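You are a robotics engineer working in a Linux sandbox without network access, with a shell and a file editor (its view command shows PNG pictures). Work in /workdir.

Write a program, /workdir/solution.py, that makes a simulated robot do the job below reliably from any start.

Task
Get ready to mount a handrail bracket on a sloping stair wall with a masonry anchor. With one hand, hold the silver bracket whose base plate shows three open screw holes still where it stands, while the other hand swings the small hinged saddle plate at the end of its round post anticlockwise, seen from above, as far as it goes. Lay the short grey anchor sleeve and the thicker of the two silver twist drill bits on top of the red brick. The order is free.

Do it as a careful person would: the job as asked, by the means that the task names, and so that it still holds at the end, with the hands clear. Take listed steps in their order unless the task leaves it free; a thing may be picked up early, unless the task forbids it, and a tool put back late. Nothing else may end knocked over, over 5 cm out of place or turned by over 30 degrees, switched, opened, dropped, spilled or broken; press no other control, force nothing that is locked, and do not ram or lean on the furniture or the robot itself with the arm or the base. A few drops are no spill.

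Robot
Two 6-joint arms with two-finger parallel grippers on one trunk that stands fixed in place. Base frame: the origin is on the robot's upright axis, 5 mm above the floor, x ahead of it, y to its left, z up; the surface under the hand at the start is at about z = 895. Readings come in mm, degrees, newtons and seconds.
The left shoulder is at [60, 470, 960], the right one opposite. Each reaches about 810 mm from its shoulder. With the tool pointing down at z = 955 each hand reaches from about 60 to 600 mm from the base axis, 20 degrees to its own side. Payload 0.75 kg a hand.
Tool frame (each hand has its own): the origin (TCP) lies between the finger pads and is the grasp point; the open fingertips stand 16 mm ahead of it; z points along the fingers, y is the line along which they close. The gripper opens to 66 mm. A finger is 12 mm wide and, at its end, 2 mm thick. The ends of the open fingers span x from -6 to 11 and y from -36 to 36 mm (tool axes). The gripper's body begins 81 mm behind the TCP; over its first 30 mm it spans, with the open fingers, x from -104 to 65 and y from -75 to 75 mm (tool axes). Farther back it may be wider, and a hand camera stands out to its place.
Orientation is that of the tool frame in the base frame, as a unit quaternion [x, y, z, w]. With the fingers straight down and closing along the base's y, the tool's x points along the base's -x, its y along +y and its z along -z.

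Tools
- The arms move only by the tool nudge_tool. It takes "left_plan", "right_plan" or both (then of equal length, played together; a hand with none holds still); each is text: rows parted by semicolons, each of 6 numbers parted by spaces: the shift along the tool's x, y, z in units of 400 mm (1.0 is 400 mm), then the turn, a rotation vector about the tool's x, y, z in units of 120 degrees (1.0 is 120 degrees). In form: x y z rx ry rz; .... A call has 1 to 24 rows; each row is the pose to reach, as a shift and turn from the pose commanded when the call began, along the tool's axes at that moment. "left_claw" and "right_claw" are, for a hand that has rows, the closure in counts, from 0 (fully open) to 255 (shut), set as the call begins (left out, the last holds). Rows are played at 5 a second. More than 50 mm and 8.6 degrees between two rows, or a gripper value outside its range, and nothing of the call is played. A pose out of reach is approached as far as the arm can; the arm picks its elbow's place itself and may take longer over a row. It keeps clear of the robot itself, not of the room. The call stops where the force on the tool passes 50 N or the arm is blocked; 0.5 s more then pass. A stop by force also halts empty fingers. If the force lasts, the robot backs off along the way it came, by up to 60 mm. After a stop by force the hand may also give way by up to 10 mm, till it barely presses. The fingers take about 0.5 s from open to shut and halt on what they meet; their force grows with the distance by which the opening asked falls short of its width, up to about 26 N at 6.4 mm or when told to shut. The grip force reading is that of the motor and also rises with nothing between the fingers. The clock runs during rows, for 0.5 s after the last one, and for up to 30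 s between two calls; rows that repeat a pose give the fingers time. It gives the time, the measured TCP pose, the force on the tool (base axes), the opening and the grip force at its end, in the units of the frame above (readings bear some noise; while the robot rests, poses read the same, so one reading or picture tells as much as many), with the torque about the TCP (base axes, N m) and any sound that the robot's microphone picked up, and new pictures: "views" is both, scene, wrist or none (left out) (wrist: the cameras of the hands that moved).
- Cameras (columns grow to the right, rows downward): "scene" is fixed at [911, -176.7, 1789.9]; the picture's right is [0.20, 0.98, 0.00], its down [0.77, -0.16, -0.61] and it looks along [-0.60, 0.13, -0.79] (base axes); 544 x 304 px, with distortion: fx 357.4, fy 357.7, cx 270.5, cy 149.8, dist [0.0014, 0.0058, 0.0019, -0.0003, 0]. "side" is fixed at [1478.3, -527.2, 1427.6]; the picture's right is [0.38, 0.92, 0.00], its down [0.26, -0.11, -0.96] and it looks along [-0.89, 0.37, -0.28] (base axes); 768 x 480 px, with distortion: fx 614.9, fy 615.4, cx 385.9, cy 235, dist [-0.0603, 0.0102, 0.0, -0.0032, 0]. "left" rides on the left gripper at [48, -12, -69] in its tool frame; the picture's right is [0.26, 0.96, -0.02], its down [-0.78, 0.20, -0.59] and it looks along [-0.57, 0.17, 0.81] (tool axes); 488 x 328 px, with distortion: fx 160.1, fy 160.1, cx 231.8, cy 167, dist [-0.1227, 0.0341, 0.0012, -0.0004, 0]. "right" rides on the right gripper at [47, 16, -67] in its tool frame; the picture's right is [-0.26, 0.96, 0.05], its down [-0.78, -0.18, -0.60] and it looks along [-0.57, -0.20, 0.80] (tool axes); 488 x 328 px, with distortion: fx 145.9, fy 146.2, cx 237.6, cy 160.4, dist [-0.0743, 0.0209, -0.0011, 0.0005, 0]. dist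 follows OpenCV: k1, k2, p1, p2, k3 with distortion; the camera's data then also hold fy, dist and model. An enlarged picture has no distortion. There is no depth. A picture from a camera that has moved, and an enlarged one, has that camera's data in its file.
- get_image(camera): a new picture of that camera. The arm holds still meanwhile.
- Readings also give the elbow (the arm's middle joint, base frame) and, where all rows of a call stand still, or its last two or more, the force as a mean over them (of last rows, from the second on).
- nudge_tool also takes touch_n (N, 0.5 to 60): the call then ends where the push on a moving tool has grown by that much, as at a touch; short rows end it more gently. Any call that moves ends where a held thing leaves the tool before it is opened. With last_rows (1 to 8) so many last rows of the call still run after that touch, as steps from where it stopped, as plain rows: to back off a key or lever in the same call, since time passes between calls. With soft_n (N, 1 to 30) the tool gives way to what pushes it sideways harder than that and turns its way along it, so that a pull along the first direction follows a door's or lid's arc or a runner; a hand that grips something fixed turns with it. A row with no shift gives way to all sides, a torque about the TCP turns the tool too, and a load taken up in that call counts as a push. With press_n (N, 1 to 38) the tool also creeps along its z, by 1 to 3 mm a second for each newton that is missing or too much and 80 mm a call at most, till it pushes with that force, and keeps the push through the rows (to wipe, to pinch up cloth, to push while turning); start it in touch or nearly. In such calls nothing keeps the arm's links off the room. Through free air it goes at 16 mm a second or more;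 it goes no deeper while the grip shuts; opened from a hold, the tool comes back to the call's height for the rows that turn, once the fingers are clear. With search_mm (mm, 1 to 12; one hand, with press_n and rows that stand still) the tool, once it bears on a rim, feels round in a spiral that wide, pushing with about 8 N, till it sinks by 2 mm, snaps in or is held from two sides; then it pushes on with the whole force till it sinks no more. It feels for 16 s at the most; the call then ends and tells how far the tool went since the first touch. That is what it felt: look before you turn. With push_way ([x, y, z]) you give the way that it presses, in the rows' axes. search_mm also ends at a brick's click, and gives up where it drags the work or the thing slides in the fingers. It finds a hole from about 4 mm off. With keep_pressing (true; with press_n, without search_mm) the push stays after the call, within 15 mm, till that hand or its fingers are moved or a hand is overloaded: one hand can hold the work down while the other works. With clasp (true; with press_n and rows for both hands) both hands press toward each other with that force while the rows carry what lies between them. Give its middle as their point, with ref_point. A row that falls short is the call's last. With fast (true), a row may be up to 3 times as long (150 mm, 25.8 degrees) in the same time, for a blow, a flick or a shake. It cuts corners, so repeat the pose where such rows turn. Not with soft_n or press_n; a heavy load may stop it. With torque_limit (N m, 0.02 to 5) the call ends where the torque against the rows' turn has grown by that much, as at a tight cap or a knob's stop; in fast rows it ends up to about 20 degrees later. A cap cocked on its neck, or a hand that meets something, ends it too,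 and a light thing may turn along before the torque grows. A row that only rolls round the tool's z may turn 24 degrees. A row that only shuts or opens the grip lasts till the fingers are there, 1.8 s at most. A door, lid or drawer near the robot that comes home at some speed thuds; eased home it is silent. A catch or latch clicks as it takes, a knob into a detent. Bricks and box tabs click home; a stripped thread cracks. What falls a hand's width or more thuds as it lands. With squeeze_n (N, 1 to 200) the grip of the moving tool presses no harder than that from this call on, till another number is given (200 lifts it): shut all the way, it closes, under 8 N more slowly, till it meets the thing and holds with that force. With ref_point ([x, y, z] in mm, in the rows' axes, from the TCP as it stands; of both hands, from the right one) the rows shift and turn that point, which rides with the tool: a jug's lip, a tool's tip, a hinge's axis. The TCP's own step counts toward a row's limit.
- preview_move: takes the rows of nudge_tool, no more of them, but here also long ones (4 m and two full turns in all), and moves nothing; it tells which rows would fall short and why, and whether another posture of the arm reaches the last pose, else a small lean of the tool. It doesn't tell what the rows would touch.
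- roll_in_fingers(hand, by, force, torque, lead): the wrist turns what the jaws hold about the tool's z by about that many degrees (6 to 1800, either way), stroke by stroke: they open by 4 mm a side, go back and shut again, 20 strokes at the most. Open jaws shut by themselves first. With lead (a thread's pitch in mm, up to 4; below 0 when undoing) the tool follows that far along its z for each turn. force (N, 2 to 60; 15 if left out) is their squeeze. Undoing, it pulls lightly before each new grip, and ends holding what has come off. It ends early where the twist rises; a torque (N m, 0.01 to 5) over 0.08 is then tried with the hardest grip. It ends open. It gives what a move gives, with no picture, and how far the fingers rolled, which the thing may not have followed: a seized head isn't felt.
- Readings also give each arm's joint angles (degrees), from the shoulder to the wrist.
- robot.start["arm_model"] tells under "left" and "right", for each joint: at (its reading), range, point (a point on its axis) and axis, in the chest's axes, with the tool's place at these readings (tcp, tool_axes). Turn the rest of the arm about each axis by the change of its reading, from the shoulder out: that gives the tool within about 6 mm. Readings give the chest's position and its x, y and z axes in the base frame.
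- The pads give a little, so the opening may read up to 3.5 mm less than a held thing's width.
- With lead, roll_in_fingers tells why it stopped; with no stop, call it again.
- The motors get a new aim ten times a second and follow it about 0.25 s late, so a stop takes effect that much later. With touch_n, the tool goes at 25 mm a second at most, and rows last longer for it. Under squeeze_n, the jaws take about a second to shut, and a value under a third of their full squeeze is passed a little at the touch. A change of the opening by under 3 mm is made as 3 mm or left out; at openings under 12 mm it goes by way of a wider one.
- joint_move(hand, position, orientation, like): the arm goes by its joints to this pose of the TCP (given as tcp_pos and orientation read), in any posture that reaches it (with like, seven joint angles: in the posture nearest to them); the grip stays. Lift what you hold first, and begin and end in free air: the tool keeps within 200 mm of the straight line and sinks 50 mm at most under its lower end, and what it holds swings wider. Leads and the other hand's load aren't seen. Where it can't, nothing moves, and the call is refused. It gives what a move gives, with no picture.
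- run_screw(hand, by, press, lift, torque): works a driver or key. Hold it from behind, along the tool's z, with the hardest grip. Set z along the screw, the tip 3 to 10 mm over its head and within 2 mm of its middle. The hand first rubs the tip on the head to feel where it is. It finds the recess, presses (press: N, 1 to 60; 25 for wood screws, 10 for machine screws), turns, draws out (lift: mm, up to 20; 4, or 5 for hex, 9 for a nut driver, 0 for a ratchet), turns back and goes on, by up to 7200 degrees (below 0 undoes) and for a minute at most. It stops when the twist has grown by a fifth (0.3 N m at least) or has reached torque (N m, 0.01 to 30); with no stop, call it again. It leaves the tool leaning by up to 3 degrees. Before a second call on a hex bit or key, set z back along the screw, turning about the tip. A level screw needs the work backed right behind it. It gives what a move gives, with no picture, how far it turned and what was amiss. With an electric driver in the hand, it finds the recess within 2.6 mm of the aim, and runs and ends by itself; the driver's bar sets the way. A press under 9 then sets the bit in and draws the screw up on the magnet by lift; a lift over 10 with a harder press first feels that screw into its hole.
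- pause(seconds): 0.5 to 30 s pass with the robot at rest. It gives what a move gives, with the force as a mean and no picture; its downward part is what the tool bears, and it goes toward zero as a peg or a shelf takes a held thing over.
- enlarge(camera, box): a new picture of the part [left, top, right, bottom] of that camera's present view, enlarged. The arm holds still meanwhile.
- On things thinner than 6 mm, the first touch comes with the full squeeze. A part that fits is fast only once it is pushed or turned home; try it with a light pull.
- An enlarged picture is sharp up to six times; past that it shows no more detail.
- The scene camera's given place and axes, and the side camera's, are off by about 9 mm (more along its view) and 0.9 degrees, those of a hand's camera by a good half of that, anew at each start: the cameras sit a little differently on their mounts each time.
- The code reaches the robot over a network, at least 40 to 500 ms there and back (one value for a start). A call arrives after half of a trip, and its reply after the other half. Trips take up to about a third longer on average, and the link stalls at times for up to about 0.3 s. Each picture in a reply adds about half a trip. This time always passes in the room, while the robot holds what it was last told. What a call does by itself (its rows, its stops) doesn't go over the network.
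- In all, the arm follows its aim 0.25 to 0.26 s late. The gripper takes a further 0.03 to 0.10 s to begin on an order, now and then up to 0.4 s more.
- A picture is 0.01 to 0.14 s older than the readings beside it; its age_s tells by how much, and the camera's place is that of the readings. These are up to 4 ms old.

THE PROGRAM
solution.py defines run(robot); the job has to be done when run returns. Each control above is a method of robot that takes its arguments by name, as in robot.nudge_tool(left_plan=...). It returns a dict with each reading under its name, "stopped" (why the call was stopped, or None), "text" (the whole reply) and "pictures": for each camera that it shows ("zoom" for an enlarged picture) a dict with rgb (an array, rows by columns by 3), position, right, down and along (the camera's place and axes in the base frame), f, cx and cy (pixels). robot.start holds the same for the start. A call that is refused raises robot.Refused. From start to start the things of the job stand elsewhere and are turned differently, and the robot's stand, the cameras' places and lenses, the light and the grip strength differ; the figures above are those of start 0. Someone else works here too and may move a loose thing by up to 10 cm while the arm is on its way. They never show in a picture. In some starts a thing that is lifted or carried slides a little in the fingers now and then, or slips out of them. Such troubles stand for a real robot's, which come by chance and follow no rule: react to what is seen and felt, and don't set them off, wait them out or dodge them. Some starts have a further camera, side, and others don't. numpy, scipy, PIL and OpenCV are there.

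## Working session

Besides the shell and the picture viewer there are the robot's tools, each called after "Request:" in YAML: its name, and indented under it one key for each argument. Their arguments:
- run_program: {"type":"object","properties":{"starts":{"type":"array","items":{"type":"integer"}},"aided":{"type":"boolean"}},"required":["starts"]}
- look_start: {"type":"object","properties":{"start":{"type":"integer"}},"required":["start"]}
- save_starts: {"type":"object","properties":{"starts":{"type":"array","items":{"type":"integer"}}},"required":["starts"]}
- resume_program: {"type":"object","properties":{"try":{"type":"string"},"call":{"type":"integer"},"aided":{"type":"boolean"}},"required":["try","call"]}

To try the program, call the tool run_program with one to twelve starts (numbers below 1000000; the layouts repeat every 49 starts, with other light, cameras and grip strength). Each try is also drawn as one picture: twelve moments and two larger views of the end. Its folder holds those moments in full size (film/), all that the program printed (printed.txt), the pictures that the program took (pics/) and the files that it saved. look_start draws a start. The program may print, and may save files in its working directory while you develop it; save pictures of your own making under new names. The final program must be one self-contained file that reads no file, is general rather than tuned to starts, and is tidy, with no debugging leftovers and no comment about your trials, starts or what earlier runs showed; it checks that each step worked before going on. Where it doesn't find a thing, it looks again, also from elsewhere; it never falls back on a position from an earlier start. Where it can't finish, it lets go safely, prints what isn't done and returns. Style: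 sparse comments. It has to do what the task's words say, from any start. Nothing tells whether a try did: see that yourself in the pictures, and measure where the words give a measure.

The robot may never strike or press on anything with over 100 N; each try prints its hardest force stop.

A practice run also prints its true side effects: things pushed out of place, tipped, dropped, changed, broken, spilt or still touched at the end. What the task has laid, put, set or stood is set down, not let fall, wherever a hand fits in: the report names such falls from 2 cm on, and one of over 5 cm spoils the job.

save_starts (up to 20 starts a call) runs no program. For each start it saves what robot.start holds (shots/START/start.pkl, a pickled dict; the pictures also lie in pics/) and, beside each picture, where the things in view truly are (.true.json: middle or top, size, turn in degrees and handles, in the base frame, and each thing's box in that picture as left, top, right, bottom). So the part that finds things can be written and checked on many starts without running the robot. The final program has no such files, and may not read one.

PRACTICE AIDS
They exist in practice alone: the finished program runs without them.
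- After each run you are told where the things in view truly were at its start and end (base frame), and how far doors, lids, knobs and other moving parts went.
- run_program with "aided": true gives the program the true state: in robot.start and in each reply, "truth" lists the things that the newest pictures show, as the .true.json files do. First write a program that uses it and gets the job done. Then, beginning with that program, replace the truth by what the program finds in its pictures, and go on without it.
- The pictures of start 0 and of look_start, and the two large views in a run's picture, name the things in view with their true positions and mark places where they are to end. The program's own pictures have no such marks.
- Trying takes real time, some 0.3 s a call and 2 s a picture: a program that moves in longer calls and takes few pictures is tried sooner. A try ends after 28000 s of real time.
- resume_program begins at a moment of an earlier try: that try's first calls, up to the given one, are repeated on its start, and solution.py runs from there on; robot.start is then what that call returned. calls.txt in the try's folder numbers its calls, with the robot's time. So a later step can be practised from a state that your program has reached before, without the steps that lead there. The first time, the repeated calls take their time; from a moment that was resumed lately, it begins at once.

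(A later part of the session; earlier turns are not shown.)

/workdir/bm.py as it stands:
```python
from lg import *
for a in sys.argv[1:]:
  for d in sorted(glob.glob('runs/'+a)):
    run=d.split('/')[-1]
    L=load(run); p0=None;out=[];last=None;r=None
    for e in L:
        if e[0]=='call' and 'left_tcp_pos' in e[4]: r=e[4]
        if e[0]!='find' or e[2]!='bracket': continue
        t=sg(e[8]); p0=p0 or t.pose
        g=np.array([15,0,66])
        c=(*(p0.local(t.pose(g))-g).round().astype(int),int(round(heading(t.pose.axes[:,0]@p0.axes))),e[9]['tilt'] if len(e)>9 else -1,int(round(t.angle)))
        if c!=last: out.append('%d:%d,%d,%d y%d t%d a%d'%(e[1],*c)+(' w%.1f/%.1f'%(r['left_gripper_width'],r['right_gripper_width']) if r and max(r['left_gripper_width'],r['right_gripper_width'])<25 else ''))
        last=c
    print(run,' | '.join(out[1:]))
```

Request:
run_program:
  starts: [251,256,158,257,258,259,260,261,262,263,264,265]
  aided: true

```text
start 251: the program ran to its end; ended at 326 s after 317 calls; force stops 0; side effects: none; picture: runs/051_start251/film.png
truly, at the start (base frame, mm): bare handrail bracket middle [354.0, -124.0, 931.0], turned 170.0 degrees; bracket saddle middle [343.0, -190.0, 960.0], turned to 0.0 degrees (shut -40.0, open 40.0); lead anchor middle [487.0, -32.0, 898.0], turned -121.0 degrees; brick middle [628.0, -57.0, 926.0], turned 100.0 degrees; thick masonry bit middle [514.0, -60.0, 898.0], turned -36.0 degrees; pointed pan-head screw middle [486.0, 14.0, 898.0], turned 21.0 degrees; machine screw middle [539.0, -244.0, 897.0], turned 60.0 degrees; machine screw middle [548.0, -221.0, 897.0], turned 79.0 degrees; concrete screw middle [531.0, -347.0, 898.0], turned -75.0 degrees; concrete screw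 middle [531.0, -356.0, 898.0], turned -71.0 degrees; concrete screw middle [529.0, -365.0, 898.0], turned -67.0 degrees; thin masonry bit middle [525.0, -467.0, 896.0], turned -67.0 degrees; bracket cover plate middle [642.0, -348.0, 897.0], turned 2.0 degrees
truly, at the end (base frame, mm): bare handrail bracket middle [354.0, -123.0, 931.0], turned 171.0 degrees; bracket saddle middle [347.0, -188.0, 960.0], turned to 40.0 degrees (shut -40.0, open 40.0); lead anchor middle [597.0, 7.0, 964.0], turned -108.0 degrees; brick middle [628.0, -57.0, 926.0], turned 100.0 degrees; thick masonry bit middle [648.0, -83.0, 963.0], turned -48.0 degrees; blow-out pump middle [423.0, 424.0, 914.0], turned 178.0 degrees; hammer drill middle [432.0, -676.0, 1034.0], turned 82.0 degrees; concrete screw middle [531.0, -347.0, 898.0], turned -75.0 degrees; concrete screw middle [529.0, -365.0, 898.0], turned -67.0 degrees; concrete screw middle [531.0, -356.0, 898.0], turned -71.0 degrees; drill trigger middle [465.0, -680.0, 1056.0], slid to -0.0 (shut 0.0, open 8.0); machine screw middle [539.0, -244.0, 897.0], turned 60.0 degrees; drill mode collar middle [489.0, -683.0, 1104.0], turned to 45.0 degrees (shut 0.0, open 90.0); thin masonry bit middle [525.0, -467.0, 896.0], turned -67.0 degrees
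truly, parts that move: bracket saddle turns from -40 (shut) to 40 (open) degrees: 0 at the start, -1.1 to 40 on the way, 40 at the end; drill speed slider slides from 0 (shut) to 12 (open) mm: 0 at the start, 0 to 0 on the way, 0 at the end; drill trigger slides from 0 (shut) to 8 (open) mm: -0 at the start, -0 to -0 on the way, -0 at the end; drill mode collar turns from 0 (shut) to 90 (open) degrees: 45 at the start, 45 to 45 on the way, 45 at the end

start 256: the program ran to its end; ended at 349 s after 324 calls; force stops 0; side effects: none; picture: runs/051_start256/film.png
truly, at the start (base frame, mm): bare handrail bracket middle [379.0, 182.0, 937.0], turned -117.0 degrees; bracket saddle middle [438.0, 152.0, 966.0], turned to 0.0 degrees (shut -40.0, open 40.0); lead anchor middle [527.0, 300.0, 905.0], turned -115.0 degrees; brick middle [674.0, 281.0, 933.0], turned 102.0 degrees; thick masonry bit middle [556.0, 274.0, 904.0], turned -31.0 degrees; drill speed slider middle [521.0, -364.0, 1144.0], slid to 0.0 (shut 0.0, open 12.0); hammer drill middle [526.0, -358.0, 1041.0], turned 140.0 degrees; drill direction switch middle [535.0, -347.0, 1081.0], slid to -0.0 (shut -5.0, open 5.0); drill trigger middle [547.0, -332.0, 1063.0], slid to -0.0 (shut 0.0, open 8.0); drill mode collar middle [562.0, -314.0, 1110.0], turned to 45.0 degrees (shut 0.0, open 90.0); pointed pan-head screw middle [521.0, 345.0, 905.0], turned 26.0 degrees; safety goggles middle [493.0, -548.0, 938.0], turned 106.0 degrees; drill chuck middle [583.0, -289.0, 1110.0], turned to 0.0 degrees (shut 0.0, open 150.0); battery pack middle [540.0, -341.0, 925.0], turned 140.0 degrees; pack release button middle [578.0, -296.0, 920.0], turned to -0.0 degrees (shut 0.0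, open 12.0); machine screw middle [605.0, 117.0, 904.0], turned 84.0 degrees
truly, at the end (base frame, mm): bare handrail bracket middle [379.0, 180.0, 937.0], turned -116.0 degrees; bracket saddle middle [439.0, 154.0, 966.0], turned to 40.0 degrees (shut -40.0, open 40.0); lead anchor middle [684.0, 265.0, 970.0], turned -109.0 degrees; brick middle [676.0, 281.0, 933.0], turned 102.0 degrees; thick masonry bit middle [673.0, 312.0, 969.0], turned -109.0 degrees; drill speed slider middle [521.0, -364.0, 1144.0], slid to 0.0 (shut 0.0, open 12.0); hammer drill middle [526.0, -358.0, 1041.0], turned 140.0 degrees; drill direction switch middle [535.0, -347.0, 1081.0], slid to -0.0 (shut -5.0, open 5.0); drill mode collar middle [562.0, -314.0, 1110.0], turned to 45.0 degrees (shut 0.0, open 90.0); drill trigger middle [547.0, -332.0, 1063.0], slid to -0.0 (shut 0.0, open 8.0); drill chuck middle [583.0, -289.0, 1110.0], turned to 0.0 degrees (shut 0.0, open 150.0); battery pack middle [540.0, -341.0, 925.0], turned 140.0 degrees; pointed pan-head screw middle [521.0, 345.0, 905.0], turned 27.0 degrees; safety goggles middle [493.0, -548.0, 938.0], turned 106.0 degrees; pack release button middle [578.0, -296.0, 920.0], turned to -0.0 degrees (shut 0.0, open 12.0)
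truly, parts that move: bracket saddle turns from -40 (shut) to 40 (open) degrees: 0 at the start, 0 to 40 on the way, 40 at the end; drill speed slider slides from 0 (shut) to 12 (open) mm: 0 at the start, 0 to 0 on the way, 0 at the end; drill direction switch slides from -5 (shut) to 5 (open) mm: -0 at the start, -0 to -0 on the way, -0 at the end; drill trigger slides from 0 (shut) to 8 (open) mm: -0 at the start, -0 to -0 on the way, -0 at the end; drill mode collar turns from 0 (shut) to 90 (open) degrees: 45 at the start, 45 to 45 on the way, 45 at the end; drill chuck turns from 0 (shut) to 150 (open) degrees: 0 at the start, 0 to 0 on the way, 0 at the end; pack release button turns from 0 (shut) to 12 (open) degrees: -0 at the start, -0 to -0 on the way, -0 at the end

start 158: the program ran to its end; ended at 326 s after 303 calls; force stops 0; side effects: none; picture: runs/051_start158/film.png
truly, at the start (base frame, mm): bare handrail bracket middle [379.0, 182.0, 937.0], turned -117.0 degrees; bracket saddle middle [438.0, 152.0, 966.0], turned to 0.0 degrees (shut -40.0, open 40.0); lead anchor middle [527.0, 300.0, 905.0], turned -115.0 degrees; brick middle [674.0, 281.0, 933.0], turned 102.0 degrees; thick masonry bit middle [556.0, 274.0, 904.0], turned -31.0 degrees; drill speed slider middle [521.0, -364.0, 1144.0], slid to 0.0 (shut 0.0, open 12.0); hammer drill middle [526.0, -358.0, 1041.0], turned 140.0 degrees; drill direction switch middle [535.0, -347.0, 1081.0], slid to -0.0 (shut -5.0, open 5.0); drill trigger middle [547.0, -332.0, 1063.0], slid to -0.0 (shut 0.0, open 8.0); drill mode collar middle [562.0, -314.0, 1110.0], turned to 45.0 degrees (shut 0.0, open 90.0); safety goggles middle [493.0, -548.0, 938.0], turned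 106.0 degrees; drill chuck middle [583.0, -289.0, 1110.0], turned to 0.0 degrees (shut 0.0, open 150.0); pointed pan-head screw middle [521.0, 345.0, 905.0], turned 26.0 degrees; battery pack middle [540.0, -341.0, 925.0], turned 140.0 degrees; pack release button middle [578.0, -296.0, 920.0], turned to -0.0 degrees (shut 0.0, open 12.0); machine screw middle [605.0, 117.0, 904.0], turned 84.0 degrees
truly, at the end (base frame, mm): bare handrail bracket middle [379.0, 183.0, 937.0], turned -115.0 degrees; bracket saddle middle [439.0, 159.0, 966.0], turned to 40.0 degrees (shut -40.0, open 40.0); lead anchor middle [683.0, 262.0, 970.0], turned -108.0 degrees; brick middle [676.0, 280.0, 933.0], turned 102.0 degrees; thick masonry bit middle [672.0, 311.0, 969.0], turned -108.0 degrees; drill speed slider middle [521.0, -364.0, 1144.0], slid to 0.0 (shut 0.0, open 12.0); hammer drill middle [526.0, -358.0, 1041.0], turned 140.0 degrees; drill direction switch middle [535.0, -347.0, 1081.0], slid to -0.0 (shut -5.0, open 5.0); drill mode collar middle [562.0, -314.0, 1110.0], turned to 45.0 degrees (shut 0.0, open 90.0); drill trigger middle [547.0, -332.0, 1063.0], slid to -0.0 (shut 0.0, open 8.0); drill chuck middle [583.0, -289.0, 1110.0], turned to 0.0 degrees (shut 0.0, open 150.0); battery pack middle [540.0, -341.0, 925.0], turned 140.0 degrees; pointed pan-head screw middle [521.0, 345.0, 905.0], turned 26.0 degrees; safety goggles middle [493.0, -548.0, 938.0], turned 106.0 degrees; pack release button middle [578.0, -296.0, 920.0], turned to -0.0 degrees (shut 0.0, open 12.0)
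truly, parts that move: bracket saddle turns from -40 (shut) to 40 (open) degrees: 0 at the start, 0 to 40 on the way, 40 at the end; drill speed slider slides from 0 (shut) to 12 (open) mm: 0 at the start, 0 to 0 on the way, 0 at the end; drill direction switch slides from -5 (shut) to 5 (open) mm: -0 at the start, -0 to -0 on the way, -0 at the end; drill trigger slides from 0 (shut) to 8 (open) mm: -0 at the start, -0 to -0 on the way, -0 at the end; drill mode collar turns from 0 (shut) to 90 (open) degrees: 45 at the start, 45 to 45 on the way, 45 at the end; drill chuck turns from 0 (shut) to 150 (open) degrees: 0 at the start, 0 to 0 on the way, 0 at the end; pack release button turns from 0 (shut) to 12 (open) degrees: -0 at the start, -0 to -0 on the way, -0 at the end

start 257: the program ran to its end; ended at 298 s after 252 calls; force stops 0; side effects: none; picture: runs/051_start257/film.png
truly, at the start (base frame, mm): bare handrail bracket middle [411.0, 85.0, 933.0], turned 177.0 degrees; bracket saddle middle [408.0, 19.0, 962.0], turned to -0.0 degrees (shut -40.0, open 40.0); lead anchor middle [469.0, 219.0, 900.0], turned -114.0 degrees; brick middle [613.0, 186.0, 928.0], turned 79.0 degrees; thick masonry bit middle [499.0, 194.0, 899.0], turned -30.0 degrees; drill speed slider middle [481.0, -399.0, 1139.0], slid to 0.0 (shut 0.0, open 12.0); hammer drill middle [487.0, -404.0, 1036.0], turned 48.0 degrees; drill direction switch middle [498.0, -414.0, 1076.0], slid to -0.0 (shut -5.0, open 5.0); drill mode collar middle [529.0, -443.0, 1106.0], turned to 45.0 degrees (shut 0.0, open 90.0); drill trigger middle [511.0, -427.0, 1058.0], slid to -0.0 (shut 0.0, open 8.0); drill chuck middle [553.0, -465.0, 1106.0], turned to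 0.0 degrees (shut 0.0, open 150.0); pointed pan-head screw middle [462.0, 265.0, 900.0], turned 28.0 degrees; battery pack middle [503.0, -419.0, 920.0], turned 48.0 degrees; pack release button middle [547.0, -459.0, 915.0], turned to -0.0 degrees (shut 0.0, open 12.0); safety goggles middle [509.0, -642.0, 929.0], turned 117.0 degrees; machine screw middle [552.0, 39.0, 899.0], turned 85.0 degrees
truly, at the end (base frame, mm): bare handrail bracket middle [410.0, 86.0, 933.0], turned 178.0 degrees; bracket saddle middle [411.0, 20.0, 962.0], turned to 40.0 degrees (shut -40.0, open 40.0); lead anchor middle [608.0, 152.0, 965.0], turned -114.0 degrees; brick middle [612.0, 185.0, 928.0], turned 79.0 degrees; thick masonry bit middle [623.0, 201.0, 965.0], turned -130.0 degrees; drill speed slider middle [481.0, -399.0, 1139.0], slid to 0.0 (shut 0.0, open 12.0); hammer drill middle [487.0, -404.0, 1036.0], turned 48.0 degrees; drill direction switch middle [498.0, -414.0, 1076.0], slid to -0.0 (shut -5.0, open 5.0); drill trigger middle [511.0, -427.0, 1058.0], slid to -0.0 (shut 0.0, open 8.0); drill mode collar middle [529.0, -443.0, 1106.0], turned to 45.0 degrees (shut 0.0, open 90.0); drill chuck middle [553.0, -465.0, 1106.0], turned to 0.0 degrees (shut 0.0, open 150.0); pointed pan-head screw middle [462.0, 265.0, 900.0], turned 28.0 degrees; battery pack middle [503.0, -419.0, 920.0], turned 48.0 degrees; pack release button middle [547.0, -459.0, 915.0], turned to -0.0 degrees (shut 0.0, open 12.0)
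truly, parts that move: bracket saddle turns from -40 (shut) to 40 (open) degrees: -0 at the start, -0 to 40 on the way, 40 at the end; drill speed slider slides from 0 (shut) to 12 (open) mm: 0 at the start, 0 to 0 on the way, 0 at the end; drill direction switch slides from -5 (shut) to 5 (open) mm: -0 at the start, -0 to -0 on the way, -0 at the end; drill mode collar turns from 0 (shut) to 90 (open) degrees: 45 at the start, 45 to 45 on the way, 45 at the end; drill trigger slides from 0 (shut) to 8 (open) mm: -0 at the start, -0 to -0 on the way, -0 at the end; drill chuck turns from 0 (shut) to 150 (open) degrees: 0 at the start, 0 to 0 on the way, 0 at the end; pack release button turns from 0 (shut) to 12 (open) degrees: -0 at the start, -0 to -0 on the way, -0 at the end

start 258: the program ran to its end; ended at 307 s after 291 calls; force stops 0; side effects: none; picture: runs/051_start258/film.png
truly, at the start (base frame, mm): bare handrail bracket middle [450.0, 65.0, 936.0], turned 175.0 degrees; bracket saddle middle [445.0, -1.0, 965.0], turned to 0.0 degrees (shut -40.0, open 40.0); lead anchor middle [493.0, 184.0, 904.0], turned -110.0 degrees; brick middle [640.0, 178.0, 932.0], turned 96.0 degrees; thick masonry bit middle [525.0, 161.0, 903.0], turned -26.0 degrees; pointed pan-head screw middle [483.0, 229.0, 904.0], turned 32.0 degrees; machine screw middle [583.0, -15.0, 903.0], turned 71.0 degrees; machine screw middle [588.0, 9.0, 903.0], turned 89.0 degrees; concrete screw middle [594.0, -117.0, 904.0], turned -65.0 degrees; concrete screw middle [596.0, -126.0, 904.0], turned -60.0 degrees; concrete screw middle [596.0, -135.0, 904.0], turned -56.0 degrees; thin masonry bit middle [611.0, -237.0, 902.0], turned -57.0 degrees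; blow-out pump middle [345.0, 620.0, 920.0], turned -171.0 degrees
truly, at the end (base frame, mm): bare handrail bracket middle [449.0, 65.0, 936.0], turned 176.0 degrees; bracket saddle middle [448.0, 0.0, 965.0], turned to 40.0 degrees (shut -40.0, open 40.0); lead anchor middle [641.0, 150.0, 969.0], turned -146.0 degrees; brick middle [640.0, 178.0, 932.0], turned 96.0 degrees; thick masonry bit middle [635.0, 225.0, 968.0], turned 36.0 degrees; drill speed slider middle [558.0, -457.0, 1142.0], slid to 0.0 (shut 0.0, open 12.0); hammer drill middle [561.0, -450.0, 1040.0], turned 151.0 degrees; drill mode collar middle [589.0, -400.0, 1109.0], turned to 45.0 degrees (shut 0.0, open 90.0); drill chuck middle [605.0, -371.0, 1109.0], turned to 0.0 degrees (shut 0.0, open 150.0); drill trigger middle [577.0, -421.0, 1062.0], slid to -0.0 (shut 0.0, open 8.0); pointed pan-head screw middle [483.0, 229.0, 904.0], turned 32.0 degrees; battery pack middle [572.0, -431.0, 924.0], turned 151.0 degrees
truly, parts that move: bracket saddle turns from -40 (shut) to 40 (open) degrees: 0 at the start, 0 to 40 on the way, 40 at the end; drill mode collar turns from 0 (shut) to 90 (open) degrees: 45 at the start, 45 to 45 on the way, 45 at the end; drill chuck turns from 0 (shut) to 150 (open) degrees: 0 at the start, 0 to 0 on the way, 0 at the end; drill trigger slides from 0 (shut) to 8 (open) mm: -0 at the start, -0 to -0 on the way, -0 at the end; pack release button turns from 0 (shut) to 12 (open) degrees: -0 at the start, -0 to -0 on the way, -0 at the end; drill speed slider slides from 0 (shut) to 12 (open) mm: 0 at the start, 0 to 0 on the way, 0 at the end

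start 259: the program ran to its end; ended at 342 s after 307 calls; force stops 0; side effects: none; picture: runs/051_start259/film.png
truly, at the start (base frame, mm): bare handrail bracket middle [366.0, 113.0, 945.0], turned -174.0 degrees; bracket saddle middle [372.0, 47.0, 974.0], turned to -0.0 degrees (shut -40.0, open 40.0); lead anchor middle [485.0, 216.0, 912.0], turned -115.0 degrees; brick middle [645.0, 276.0, 940.0], turned 93.0 degrees; thick masonry bit middle [514.0, 190.0, 912.0], turned -31.0 degrees; drill speed slider middle [468.0, -424.0, 1151.0], slid to 0.0 (shut 0.0, open 12.0); hammer drill middle [475.0, -424.0, 1048.0], turned 93.0 degrees; drill direction switch middle [490.0, -423.0, 1088.0], slid to -0.0 (shut -5.0, open 5.0); drill trigger middle [508.0, -422.0, 1070.0], slid to -0.0 (shut 0.0, open 8.0); drill mode collar middle [532.0, -421.0, 1118.0], turned to 45.0 degrees (shut 0.0, open 90.0); drill chuck middle [565.0, -420.0, 1118.0], turned to 0.0 degrees (shut 0.0, open 150.0); pointed pan-head screw middle [479.0, 262.0, 912.0], turned 26.0 degrees; battery pack middle [497.0, -423.0, 932.0], turned 93.0 degrees; safety goggles middle [454.0, -631.0, 941.0], turned 106.0 degrees; pack release button middle [556.0, -420.0, 927.0], turned to -0.0 degrees (shut 0.0, open 12.0); machine screw middle [564.0, 33.0, 911.0], turned 84.0 degrees
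truly, at the end (base frame, mm): bare handrail bracket middle [367.0, 114.0, 945.0], turned -174.0 degrees; bracket saddle middle [377.0, 49.0, 974.0], turned to 40.0 degrees (shut -40.0, open 40.0); lead anchor middle [639.0, 239.0, 977.0], turned -147.0 degrees; brick middle [645.0, 276.0, 940.0], turned 93.0 degrees; thick masonry bit middle [644.0, 310.0, 977.0], turned -148.0 degrees; drill speed slider middle [468.0, -424.0, 1151.0], slid to 0.0 (shut 0.0, open 12.0); hammer drill middle [475.0, -424.0, 1048.0], turned 93.0 degrees; drill direction switch middle [490.0, -423.0, 1088.0], slid to -0.0 (shut -5.0, open 5.0); drill trigger middle [508.0, -422.0, 1070.0], slid to -0.0 (shut 0.0, open 8.0); drill mode collar middle [532.0, -421.0, 1118.0], turned to 45.0 degrees (shut 0.0, open 90.0); drill chuck middle [565.0, -420.0, 1118.0], turned to 0.0 degrees (shut 0.0, open 150.0); battery pack middle [497.0, -423.0, 932.0], turned 93.0 degrees; pointed pan-head screw middle [479.0, 262.0, 912.0], turned 26.0 degrees; pack release button middle [556.0, -420.0, 927.0], turned to -0.0 degrees (shut 0.0, open 12.0)
truly, parts that move: bracket saddle turns from -40 (shut) to 40 (open) degrees: -0 at the start, -0.1 to 40 on the way, 40 at the end; drill speed slider slides from 0 (shut) to 12 (open) mm: 0 at the start, 0 to 0 on the way, 0 at the end; drill direction switch slides from -5 (shut) to 5 (open) mm: -0 at the start, -0 to -0 on the way, -0 at the end; drill trigger slides from 0 (shut) to 8 (open) mm: -0 at the start, -0 to -0 on the way, -0 at the end; drill mode collar turns from 0 (shut) to 90 (open) degrees: 45 at the start, 45 to 45 on the way, 45 at the end; drill chuck turns from 0 (shut) to 150 (open) degrees: 0 at the start, 0 to 0 on the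 way, 0 at the end; pack release button turns from 0 (shut) to 12 (open) degrees: -0 at the start, -0 to -0 on the way, -0 at the end

start 260: the program ran to its end; ended at 336 s after 297 calls; force stops 0; side effects: none; picture: runs/051_start260/film.png
truly, at the start (base frame, mm): bare handrail bracket middle [350.0, 58.0, 938.0], turned -169.0 degrees; bracket saddle middle [362.0, -7.0, 967.0], turned to 0.0 degrees (shut -40.0, open 40.0); lead anchor middle [458.0, 209.0, 906.0], turned -117.0 degrees; brick middle [619.0, 190.0, 934.0], turned 95.0 degrees; thick masonry bit middle [487.0, 183.0, 905.0], turned -33.0 degrees; pointed pan-head screw middle [454.0, 255.0, 906.0], turned 25.0 degrees; concrete screw middle [523.0, -102.0, 906.0], turned -71.0 degrees; concrete screw middle [524.0, -111.0, 906.0], turned -67.0 degrees; concrete screw middle [523.0, -120.0, 906.0], turned -63.0 degrees; machine screw middle [524.0, 1.0, 905.0], turned 64.0 degrees; machine screw middle [532.0, 25.0, 905.0], turned 82.0 degrees; thin masonry bit middle [525.0, -222.0, 904.0], turned -63.0 degrees; drill chuck middle [525.0, -372.0, 1111.0], turned to 0.0 degrees (shut 0.0, open 150.0); drill mode collar middle [499.0, -392.0, 1111.0], turned to 45.0 degrees (shut 0.0, open 90.0); drill trigger middle [479.0, -406.0, 1064.0], slid to -0.0 (shut 0.0, open 8.0); drill speed slider middle [447.0, -431.0, 1145.0], slid to 0.0 (shut 0.0, open 12.0)
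truly, at the end (base frame, mm): bare handrail bracket middle [349.0, 58.0, 938.0], turned -168.0 degrees; bracket saddle middle [366.0, -5.0, 967.0], turned to 40.0 degrees (shut -40.0, open 40.0); lead anchor middle [616.0, 173.0, 971.0], turned -127.0 degrees; brick middle [618.0, 192.0, 934.0], turned 96.0 degrees; thick masonry bit middle [617.0, 238.0, 970.0], turned -144.0 degrees; drill speed slider middle [447.0, -431.0, 1145.0], slid to 0.0 (shut 0.0, open 12.0); hammer drill middle [453.0, -427.0, 1042.0], turned 127.0 degrees; drill mode collar middle [499.0, -392.0, 1111.0], turned to 45.0 degrees (shut 0.0, open 90.0); drill trigger middle [479.0, -406.0, 1064.0], slid to -0.0 (shut 0.0, open 8.0); drill chuck middle [525.0, -372.0, 1111.0], turned to 0.0 degrees (shut 0.0, open 150.0); battery pack middle [471.0, -413.0, 926.0], turned 127.0 degrees; pointed pan-head screw middle [455.0, 258.0, 906.0], turned 22.0 degrees; pack release button middle [517.0, -377.0, 921.0], turned to -0.0 degrees (shut 0.0, open 12.0); thin masonry bit middle [525.0, -222.0, 904.0], turned -63.0 degrees
truly, parts that move: bracket saddle turns from -40 (shut) to 40 (open) degrees: 0 at the start, -0.2 to 40 on the way, 40 at the end; drill chuck turns from 0 (shut) to 150 (open) degrees: 0 at the start, 0 to 0 on the way, 0 at the end; drill mode collar turns from 0 (shut) to 90 (open) degrees: 45 at the start, 45 to 45 on the way, 45 at the end; drill trigger slides from 0 (shut) to 8 (open) mm: -0 at the start, -0 to -0 on the way, -0 at the end; drill speed slider slides from 0 (shut) to 12 (open) mm: 0 at the start, 0 to 0 on the way, 0 at the end; pack release button turns from 0 (shut) to 12 (open) degrees: -0 at the start, -0 to -0 on the way, -0 at the end

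start 261: the program ran to its end; ended at 330 s after 346 calls; force stops 0; side effects: none; picture: runs/051_start261/film.png
truly, at the start (base frame, mm): bare handrail bracket middle [402.0, -89.0, 933.0], turned 116.0 degrees; bracket saddle middle [342.0, -118.0, 962.0], turned to -0.0 degrees (shut -40.0, open 40.0); lead anchor middle [485.0, 55.0, 901.0], turned -113.0 degrees; brick middle [630.0, 114.0, 929.0], turned 112.0 degrees; thick masonry bit middle [515.0, 30.0, 900.0], turned -29.0 degrees; pointed pan-head screw middle [478.0, 100.0, 901.0], turned 28.0 degrees; machine screw middle [562.0, -149.0, 900.0], turned 67.0 degrees; machine screw middle [569.0, -125.0, 900.0], turned 86.0 degrees; concrete screw middle [567.0, -252.0, 901.0], turned -68.0 degrees; concrete screw middle [569.0, -261.0, 901.0], turned -64.0 degrees; concrete screw middle [568.0, -270.0, 901.0], turned -60.0 degrees
truly, at the end (base frame, mm): bare handrail bracket middle [402.0, -88.0, 933.0], turned 119.0 degrees; bracket saddle middle [347.0, -122.0, 962.0], turned to 40.0 degrees (shut -40.0, open 40.0); lead anchor middle [640.0, 76.0, 966.0], turned -104.0 degrees; brick middle [630.0, 113.0, 929.0], turned 113.0 degrees; thick masonry bit middle [605.0, 152.0, 965.0], turned 68.0 degrees; drill speed slider middle [514.0, -584.0, 1139.0], slid to 0.0 (shut 0.0, open 12.0); blow-out pump middle [365.0, 499.0, 917.0], turned -175.0 degrees; hammer drill middle [519.0, -589.0, 1037.0], turned 43.0 degrees; drill trigger middle [542.0, -614.0, 1059.0], slid to -0.0 (shut 0.0, open 8.0); drill mode collar middle [558.0, -631.0, 1106.0], turned to 45.0 degrees (shut 0.0, open 90.0)
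truly, parts that move: bracket saddle turns from -40 (shut) to 40 (open) degrees: -0 at the start, -0 to 40 on the way, 40 at the end; drill speed slider slides from 0 (shut) to 12 (open) mm: 0 at the start, 0 to 0 on the way, 0 at the end; drill trigger slides from 0 (shut) to 8 (open) mm: -0 at the start, -0 to -0 on the way, -0 at the end; drill mode collar turns from 0 (shut) to 90 (open) degrees: 45 at the start, 45 to 45 on the way, 45 at the end

start 262: the program ran to its end; ended at 298 s after 292 calls; force stops 0; side effects: none; picture: runs/051_start262/film.png
truly, at the start (base frame, mm): bare handrail bracket middle [446.0, 49.0, 944.0], turned -175.0 degrees; bracket saddle middle [452.0, -17.0, 973.0], turned to -0.0 degrees (shut -40.0, open 40.0); lead anchor middle [503.0, 207.0, 911.0], turned -120.0 degrees; brick middle [635.0, 214.0, 939.0], turned -106.0 degrees; thick masonry bit middle [530.0, 180.0, 911.0], turned -36.0 degrees; drill speed slider middle [442.0, -436.0, 1150.0], slid to 0.0 (shut 0.0, open 12.0); hammer drill middle [449.0, -438.0, 1047.0], turned 77.0 degrees; drill direction switch middle [464.0, -442.0, 1087.0], slid to -0.0 (shut -5.0, open 5.0); drill trigger middle [481.0, -446.0, 1069.0], slid to -0.0 (shut 0.0, open 8.0); drill mode collar middle [505.0, -451.0, 1117.0], turned to 45.0 degrees (shut 0.0, open 90.0); drill chuck middle [537.0, -459.0, 1117.0], turned to 0.0 degrees (shut 0.0, open 150.0); battery pack middle [471.0, -443.0, 931.0], turned 77.0 degrees; safety goggles middle [402.0, -635.0, 941.0], turned 102.0 degrees; pointed pan-head screw middle [500.0, 253.0, 911.0], turned 22.0 degrees; machine screw middle [566.0, 19.0, 910.0], turned 79.0 degrees; machine screw middle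 [557.0, -4.0, 910.0], turned 61.0 degrees
truly, at the end (base frame, mm): bare handrail bracket middle [445.0, 51.0, 944.0], turned -175.0 degrees; bracket saddle middle [455.0, -13.0, 973.0], turned to 40.0 degrees (shut -40.0, open 40.0); lead anchor middle [630.0, 185.0, 977.0], turned -120.0 degrees; brick middle [636.0, 213.0, 939.0], turned -106.0 degrees; thick masonry bit middle [642.0, 242.0, 976.0], turned -134.0 degrees; drill speed slider middle [442.0, -436.0, 1150.0], slid to 0.0 (shut 0.0, open 12.0); hammer drill middle [449.0, -438.0, 1047.0], turned 77.0 degrees; drill direction switch middle [464.0, -442.0, 1087.0], slid to -0.0 (shut -5.0, open 5.0); drill trigger middle [481.0, -446.0, 1069.0], slid to -0.0 (shut 0.0, open 8.0); drill mode collar middle [505.0, -451.0, 1117.0], turned to 45.0 degrees (shut 0.0, open 90.0); drill chuck middle [537.0, -459.0, 1117.0], turned to 0.0 degrees (shut 0.0, open 150.0); battery pack middle [471.0, -443.0, 931.0], turned 77.0 degrees; pointed pan-head screw middle [502.0, 256.0, 911.0], turned 24.0 degrees; thin masonry bit middle [546.0, -227.0, 909.0], turned -67.0 degrees; safety goggles middle [402.0, -635.0, 941.0], turned 102.0 degrees
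truly, parts that move: bracket saddle turns from -40 (shut) to 40 (open) degrees: -0 at the start, -0.5 to 40 on the way, 40 at the end; drill speed slider slides from 0 (shut) to 12 (open) mm: 0 at the start, 0 to 0 on the way, 0 at the end; drill direction switch slides from -5 (shut) to 5 (open) mm: -0 at the start, -0 to -0 on the way, -0 at the end; drill trigger slides from 0 (shut) to 8 (open) mm: -0 at the start, -0 to -0 on the way, -0 at the end; drill mode collar turns from 0 (shut) to 90 (open) degrees: 45 at the start, 45 to 45 on the way, 45 at the end; drill chuck turns from 0 (shut) to 150 (open) degrees: 0 at the start, 0 to 0 on the way, 0 at the end; pack release button turns from 0 (shut) to 12 (open) degrees: -0 at the start, -0 to -0 on the way, -0 at the end

start 263: the program ran to its end; ended at 325 s after 303 calls; force stops 0; side effects: none; picture: runs/051_start263/film.png
truly, at the start (base frame, mm): bare handrail bracket middle [375.0, -18.0, 927.0], turned 137.0 degrees; bracket saddle middle [330.0, -67.0, 956.0], turned to -0.0 degrees (shut -40.0, open 40.0); lead anchor middle [479.0, 61.0, 895.0], turned -113.0 degrees; brick middle [636.0, 46.0, 923.0], turned 97.0 degrees; thick masonry bit middle [509.0, 36.0, 894.0], turned -29.0 degrees; pointed pan-head screw middle [471.0, 107.0, 895.0], turned 28.0 degrees; machine screw middle [556.0, -143.0, 894.0], turned 67.0 degrees; machine screw middle [563.0, -119.0, 894.0], turned 86.0 degrees; concrete screw middle [561.0, -246.0, 895.0], turned -68.0 degrees; concrete screw middle [562.0, -254.0, 895.0], turned -64.0 degrees; concrete screw middle [561.0, -264.0, 895.0], turned -60.0 degrees
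truly, at the end (base frame, mm): bare handrail bracket middle [376.0, -17.0, 927.0], turned 138.0 degrees; bracket saddle middle [335.0, -68.0, 956.0], turned to 40.0 degrees (shut -40.0, open 40.0); lead anchor middle [630.0, 79.0, 960.0], turned -144.0 degrees; brick middle [636.0, 47.0, 923.0], turned 96.0 degrees; thick masonry bit middle [644.0, -3.0, 959.0], turned -38.0 degrees; drill chuck middle [530.0, -502.0, 1100.0], turned to 0.0 degrees (shut 0.0, open 150.0); drill mode collar middle [518.0, -532.0, 1100.0], turned to 45.0 degrees (shut 0.0, open 90.0); drill speed slider middle [492.0, -592.0, 1133.0], slid to 0.0 (shut 0.0, open 12.0); drill direction switch middle [501.0, -571.0, 1071.0], slid to -0.0 (shut -5.0, open 5.0); drill trigger middle [508.0, -554.0, 1053.0], slid to -0.0 (shut 0.0, open 8.0); blow-out pump middle [359.0, 506.0, 911.0], turned -175.0 degrees; hammer drill middle [495.0, -585.0, 1031.0], turned 157.0 degrees; pack release button middle [527.0, -510.0, 910.0], turned to -0.0 degrees (shut 0.0, open 12.0); concrete screw middle [561.0, -264.0, 895.0], turned -60.0 degrees; concrete screw middle [562.0, -254.0, 895.0], turned -64.0 degrees; concrete screw middle [561.0, -246.0, 895.0], turned -68.0 degrees
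truly, parts that move: bracket saddle turns from -40 (shut) to 40 (open) degrees: -0 at the start, -0.1 to 40 on the way, 40 at the end; drill chuck turns from 0 (shut) to 150 (open) degrees: 0 at the start, 0 to 0 on the way, 0 at the end; drill mode collar turns from 0 (shut) to 90 (open) degrees: 45 at the start, 45 to 45 on the way, 45 at the end; drill speed slider slides from 0 (shut) to 12 (open) mm: 0 at the start, 0 to 0 on the way, 0 at the end; drill direction switch slides from -5 (shut) to 5 (open) mm: -0 at the start, -0 to -0 on the way, -0 at the end; drill trigger slides from 0 (shut) to 8 (open) mm: -0 at the start, -0 to -0 on the way, -0 at the end; pack release button turns from 0 (shut) to 12 (open) degrees: -0 at the start, -0 to -0 on the way, -0 at the end
anchor sleeve: the right hand does not see the anchor sleeve where it was

start 264: the program ran to its end; ended at 344 s after 314 calls; force stops 0; side effects: none; picture: runs/051_start264/film.png
truly, at the start (base frame, mm): bare handrail bracket middle [374.0, 88.0, 941.0], turned 119.0 degrees; bracket saddle middle [316.0, 56.0, 970.0], turned to -0.0 degrees (shut -40.0, open 40.0); lead anchor middle [465.0, 171.0, 908.0], turned -119.0 degrees; brick middle [620.0, 142.0, 936.0], turned 81.0 degrees; thick masonry bit middle [493.0, 144.0, 908.0], turned -35.0 degrees; drill speed slider middle [418.0, -464.0, 1147.0], slid to 0.0 (shut 0.0, open 12.0); hammer drill middle [425.0, -461.0, 1044.0], turned 115.0 degrees; drill direction switch middle [438.0, -455.0, 1084.0], slid to -0.0 (shut -5.0, open 5.0); drill trigger middle [455.0, -447.0, 1066.0], slid to -0.0 (shut 0.0, open 8.0); drill mode collar middle [477.0, -437.0, 1114.0], turned to 45.0 degrees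 (shut 0.0, open 90.0); drill chuck middle [507.0, -423.0, 1114.0], turned to 0.0 degrees (shut 0.0, open 150.0); battery pack middle [445.0, -451.0, 929.0], turned 115.0 degrees; pointed pan-head screw middle [462.0, 217.0, 908.0], turned 23.0 degrees; pack release button middle [499.0, -427.0, 923.0], turned to -0.0 degrees (shut 0.0, open 12.0); safety goggles middle [382.0, -673.0, 938.0], turned 103.0 degrees; cross-head driver bit middle [592.0, -388.0, 907.0], turned -112.0 degrees
truly, at the end (base frame, mm): bare handrail bracket middle [374.0, 89.0, 941.0], turned 120.0 degrees; bracket saddle middle [319.0, 53.0, 970.0], turned to 40.0 degrees (shut -40.0, open 40.0); lead anchor middle [617.0, 101.0, 973.0], turned -114.0 degrees; brick middle [620.0, 140.0, 936.0], turned 82.0 degrees; thick masonry bit middle [619.0, 180.0, 973.0], turned 38.0 degrees; drill speed slider middle [418.0, -464.0, 1147.0], slid to 0.0 (shut 0.0, open 12.0); hammer drill middle [425.0, -461.0, 1044.0], turned 115.0 degrees; drill direction switch middle [438.0, -455.0, 1084.0], slid to -0.0 (shut -5.0, open 5.0); drill mode collar middle [477.0, -437.0, 1114.0], turned to 45.0 degrees (shut 0.0, open 90.0); drill trigger middle [455.0, -447.0, 1066.0], slid to -0.0 (shut 0.0, open 8.0); drill chuck middle [507.0, -423.0, 1114.0], turned to 0.0 degrees (shut 0.0, open 150.0); battery pack middle [445.0, -451.0, 929.0], turned 115.0 degrees; pack release button middle [499.0, -427.0, 923.0], turned to -0.0 degrees (shut 0.0, open 12.0); thin masonry bit middle [518.0, -263.0, 906.0], turned -65.0 degrees; pointed pan-head screw middle [462.0, 217.0, 908.0], turned 23.0 degrees; concrete screw middle [519.0, -160.0, 908.0], turned -65.0 degrees
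truly, parts that move: bracket saddle turns from -40 (shut) to 40 (open) degrees: -0 at the start, -0 to 40 on the way, 40 at the end; drill speed slider slides from 0 (shut) to 12 (open) mm: 0 at the start, 0 to 0 on the way, 0 at the end; drill direction switch slides from -5 (shut) to 5 (open) mm: -0 at the start, -0 to -0 on the way, -0 at the end; drill trigger slides from 0 (shut) to 8 (open) mm: -0 at the start, -0 to -0 on the way, -0 at the end; drill mode collar turns from 0 (shut) to 90 (open) degrees: 45 at the start, 45 to 45 on the way, 45 at the end; drill chuck turns from 0 (shut) to 150 (open) degrees: 0 at the start, 0 to 0 on the way, 0 at the end; pack release button turns from 0 (shut) to 12 (open) degrees: -0 at the start, -0 to -0 on the way, -0 at the end

start 265: the program ran to its end; ended at 321 s after 296 calls; force stops 0; side effects: none; picture: runs/051_start265/film.png
truly, at the start (base frame, mm): bare handrail bracket middle [331.0, 144.0, 941.0], turned 153.0 degrees; bracket saddle middle [301.0, 85.0, 970.0], turned to -0.0 degrees (shut -40.0, open 40.0); lead anchor middle [444.0, 215.0, 909.0], turned -111.0 degrees; brick middle [587.0, 317.0, 937.0], turned 108.0 degrees; thick masonry bit middle [476.0, 192.0, 908.0], turned -27.0 degrees; drill speed slider middle [489.0, -410.0, 1147.0], slid to 0.0 (shut 0.0, open 12.0); hammer drill middle [495.0, -413.0, 1045.0], turned 62.0 degrees; drill direction switch middle [509.0, -421.0, 1084.0], slid to -0.0 (shut -5.0, open 5.0); drill trigger middle [525.0, -429.0, 1067.0], slid to -0.0 (shut 0.0, open 8.0); drill mode collar middle [546.0, -441.0, 1114.0], turned to 45.0 degrees (shut 0.0, open 90.0); pointed pan-head screw middle [435.0, 261.0, 908.0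], turned 31.0 degrees; drill chuck middle [575.0, -456.0, 1114.0], turned to 0.0 degrees (shut 0.0, open 150.0); battery pack middle [515.0, -424.0, 929.0], turned 62.0 degrees; safety goggles middle [477.0, -632.0, 937.0], turned 111.0 degrees; pack release button middle [567.0, -452.0, 924.0], turned to -0.0 degrees (shut 0.0, open 12.0); blow-out pump middle [305.0, 654.0, 925.0], turned -172.0 degrees
truly, at the end (base frame, mm): bare handrail bracket middle [332.0, 145.0, 941.0], turned 152.0 degrees; bracket saddle middle [304.0, 86.0, 970.0], turned to 40.0 degrees (shut -40.0, open 40.0); lead anchor middle [595.0, 299.0, 974.0], turned 140.0 degrees; brick middle [585.0, 318.0, 937.0], turned 108.0 degrees; thick masonry bit middle [576.0, 346.0, 973.0], turned -42.0 degrees; drill speed slider middle [489.0, -410.0, 1147.0], slid to 0.0 (shut 0.0, open 12.0); hammer drill middle [495.0, -413.0, 1045.0], turned 62.0 degrees; drill direction switch middle [509.0, -421.0, 1084.0], slid to -0.0 (shut -5.0, open 5.0); drill trigger middle [525.0, -429.0, 1067.0], slid to -0.0 (shut 0.0, open 8.0); drill mode collar middle [546.0, -441.0, 1114.0], turned to 45.0 degrees (shut 0.0, open 90.0); pointed pan-head screw middle [435.0, 261.0, 908.0], turned 31.0 degrees; drill chuck middle [575.0, -456.0, 1114.0], turned to 0.0 degrees (shut 0.0, open 150.0); battery pack middle [515.0, -424.0, 929.0], turned 62.0 degrees; pack release button middle [567.0, -452.0, 924.0], turned to -0.0 degrees (shut 0.0, open 12.0)
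truly, parts that move: bracket saddle turns from -40 (shut) to 40 (open) degrees: -0 at the start, -0 to 40 on the way, 40 at the end; drill speed slider slides from 0 (shut) to 12 (open) mm: 0 at the start, 0 to 0 on the way, 0 at the end; drill direction switch slides from -5 (shut) to 5 (open) mm: -0 at the start, -0 to -0 on the way, -0 at the end; drill trigger slides from 0 (shut) to 8 (open) mm: -0 at the start, -0 to -0 on the way, -0 at the end; drill mode collar turns from 0 (shut) to 90 (open) degrees: 45 at the start, 45 to 45 on the way, 45 at the end; drill chuck turns from 0 (shut) to 150 (open) degrees: 0 at the start, 0 to 0 on the way, 0 at the end; pack release button turns from 0 (shut) to 12 (open) degrees: -0 at the start, -0 to -0 on the way, -0 at the end
```

```bash
cd /workdir && cat dv.sh; ./dv.sh 051 'TB' | head -30; python3 bm.py 051 2>&1 | tail -15; cat dev.py | head -110
```

```text
#!/bin/sh
# dv.sh 034 : compact dev logs
for d in runs/$1*; do echo "== $d"; cut -c1-90 $d/dev.txt | grep -E "${2:-.}" | sed 's/ [0-9.]*s$//; s/ a0\/0//; s/ill bit/bit/; s/bracket /br /' | tr -s ' ' | tr '\n' ';'; echo; done
== runs/051_start158

== runs/051_start251

== runs/051_start256

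== runs/051_start257

== runs/051_start258

== runs/051_start259

== runs/051_start260
TB 3: the right arm finds no way to < travel<park<withdraw<clear_awa;
== runs/051_start261

== runs/051_start262

== runs/051_start263
TB 198: the right hand does not see th < sight<approach<lay<attempt;
== runs/051_start264

== runs/051_start265



# ---- dev hooks
import pickle as _pk, time as _time
_T, _LOG, _PIC = {}, [], {}
_NAMES = {'bracket': 'bare handrail bracket', 'brick': 'brick', 'anchor sleeve': 'lead anchor', 'thick drill bit': 'thick masonry bit'}


def _true(name):
    t = _T.get(_NAMES.get(name))
    if not t:
        return None
    if name == 'bracket':
        A = about_z(t['yaw'] + 90)
        s = _T['bracket saddle']
        return Sighting(Pose(np.array(s['pivot']) - A @ BRACKET.pivot, A), s['now'])
    if name == 'brick':
        return Sighting(Pose(t['centre'][:2] + [t['foot_top_z'][0]], about_z(t['yaw'])))
    return Sighting(Pose(np.array(t['centre']) - 4.3 * Z, about_z(t['yaw'] + 90)))


class _Spy:
    def __init__(self, robot):
        self._r, self.start, self.Refused, self.n = robot, robot.start, robot.Refused, 0
        _T.update({t['name']: t for t in robot.start.get('truth') or []})

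    def __getattr__(self, name):
        def call(**kw):
            r = getattr(self._r, name)(**kw)
            self.n += 1
            _T.update({t['name']: t for t in r.get('truth') or []})
            _LOG.append(('call', self.n, name, kw, {k: v for k, v in r.items() if k not in ('pictures', 'text')},
                         [l for l in r['text'].split('\n') if 'reach' in l or 'sound' in l.lower() or 'stop' in l.lower()]))
            return r
        return call


_view_init, _find, _rfind, _run = View.__init__, Shape.find, Rod.find, run


def _init(self, picture, shift=0.0, blockers=(), cast=1):
    _view_init(self, picture, shift, blockers, cast)
    self.source = (dict(picture, cast=cast), shift)


def _keep(view):
    picture, shift = view.source
    return (dict(picture, rgb=cv2.imencode('.png', np.round(picture['rgb']).astype(np.uint8))[1]), shift,
            [(p.place, p.axes, [s.corners for s in ss], m) for p, ss, m in view.blockers])


def _plain(s):
    return s and (s.pose.place, s.pose.axes, s.angle, s.score)


_adj = Brick.adjusted


def _logged_find(self, view, guess, *a, **k):
    t0 = _time.time()
    seen = (_adj if not a else _find if self.bulky else _rfind)(self, view, guess, *a, **k)
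    true = _true(self.name)
    _LOG.append(('find', _SPY.n, self.name, _keep(view), _plain(guess), a, k, _plain(seen), _plain(true), _T.get(_NAMES.get(self.name))))
    ref = true or guess
    Rod.symmetry = 180
    yaw = (heading(seen.pose.axes[:, 0]) - heading(ref.pose.axes[:, 0]) + self.symmetry / 2) % self.symmetry - self.symmetry / 2
    _say('%3d %-7s s%.2f d%s y%.0f a%.0f/%.0f %.1fs' % (_SPY.n, self.name[-7:] + '*' * (not a), seen.score, np.round(seen.pose.place - ref.pose.place).astype(int), yaw, seen.angle, ref.angle, _time.time() - t0))
    return seen


_OUT = []
_print = print


def _say(*a):
    _OUT.append(' '.join(str(x) for x in a))


def print(*a):
    _say(*a)
    if _LOUD:
        _print(*a)


def run(robot):
    global _SPY
    _SPY = _Spy(robot)
    View.__init__, Shape.find, Rod.find, Brick.adjusted = _init, _logged_find, _logged_find, _logged_find
    _LOG.append(('start', {k: v for k, v in robot.start.items() if k != 'pictures'}))
    try:
        _run(_SPY)
    finally:
        _pk.dump(_LOG, open('log.pkl', 'wb'))
        open('dev.txt', 'w').write('\n'.join(_OUT) + '\n')
_LOUD = True




def _tinit(self, *a):
    import traceback
    Exception.__init__(self, *a)
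    _say('TB %d: %s < ' % (_SPY.n, a[0][:30]) + '<'.join(f.name[:9] for f in traceback.extract_stack()[-2:-6:-1]))
Trouble.__init__ = _tinit
```

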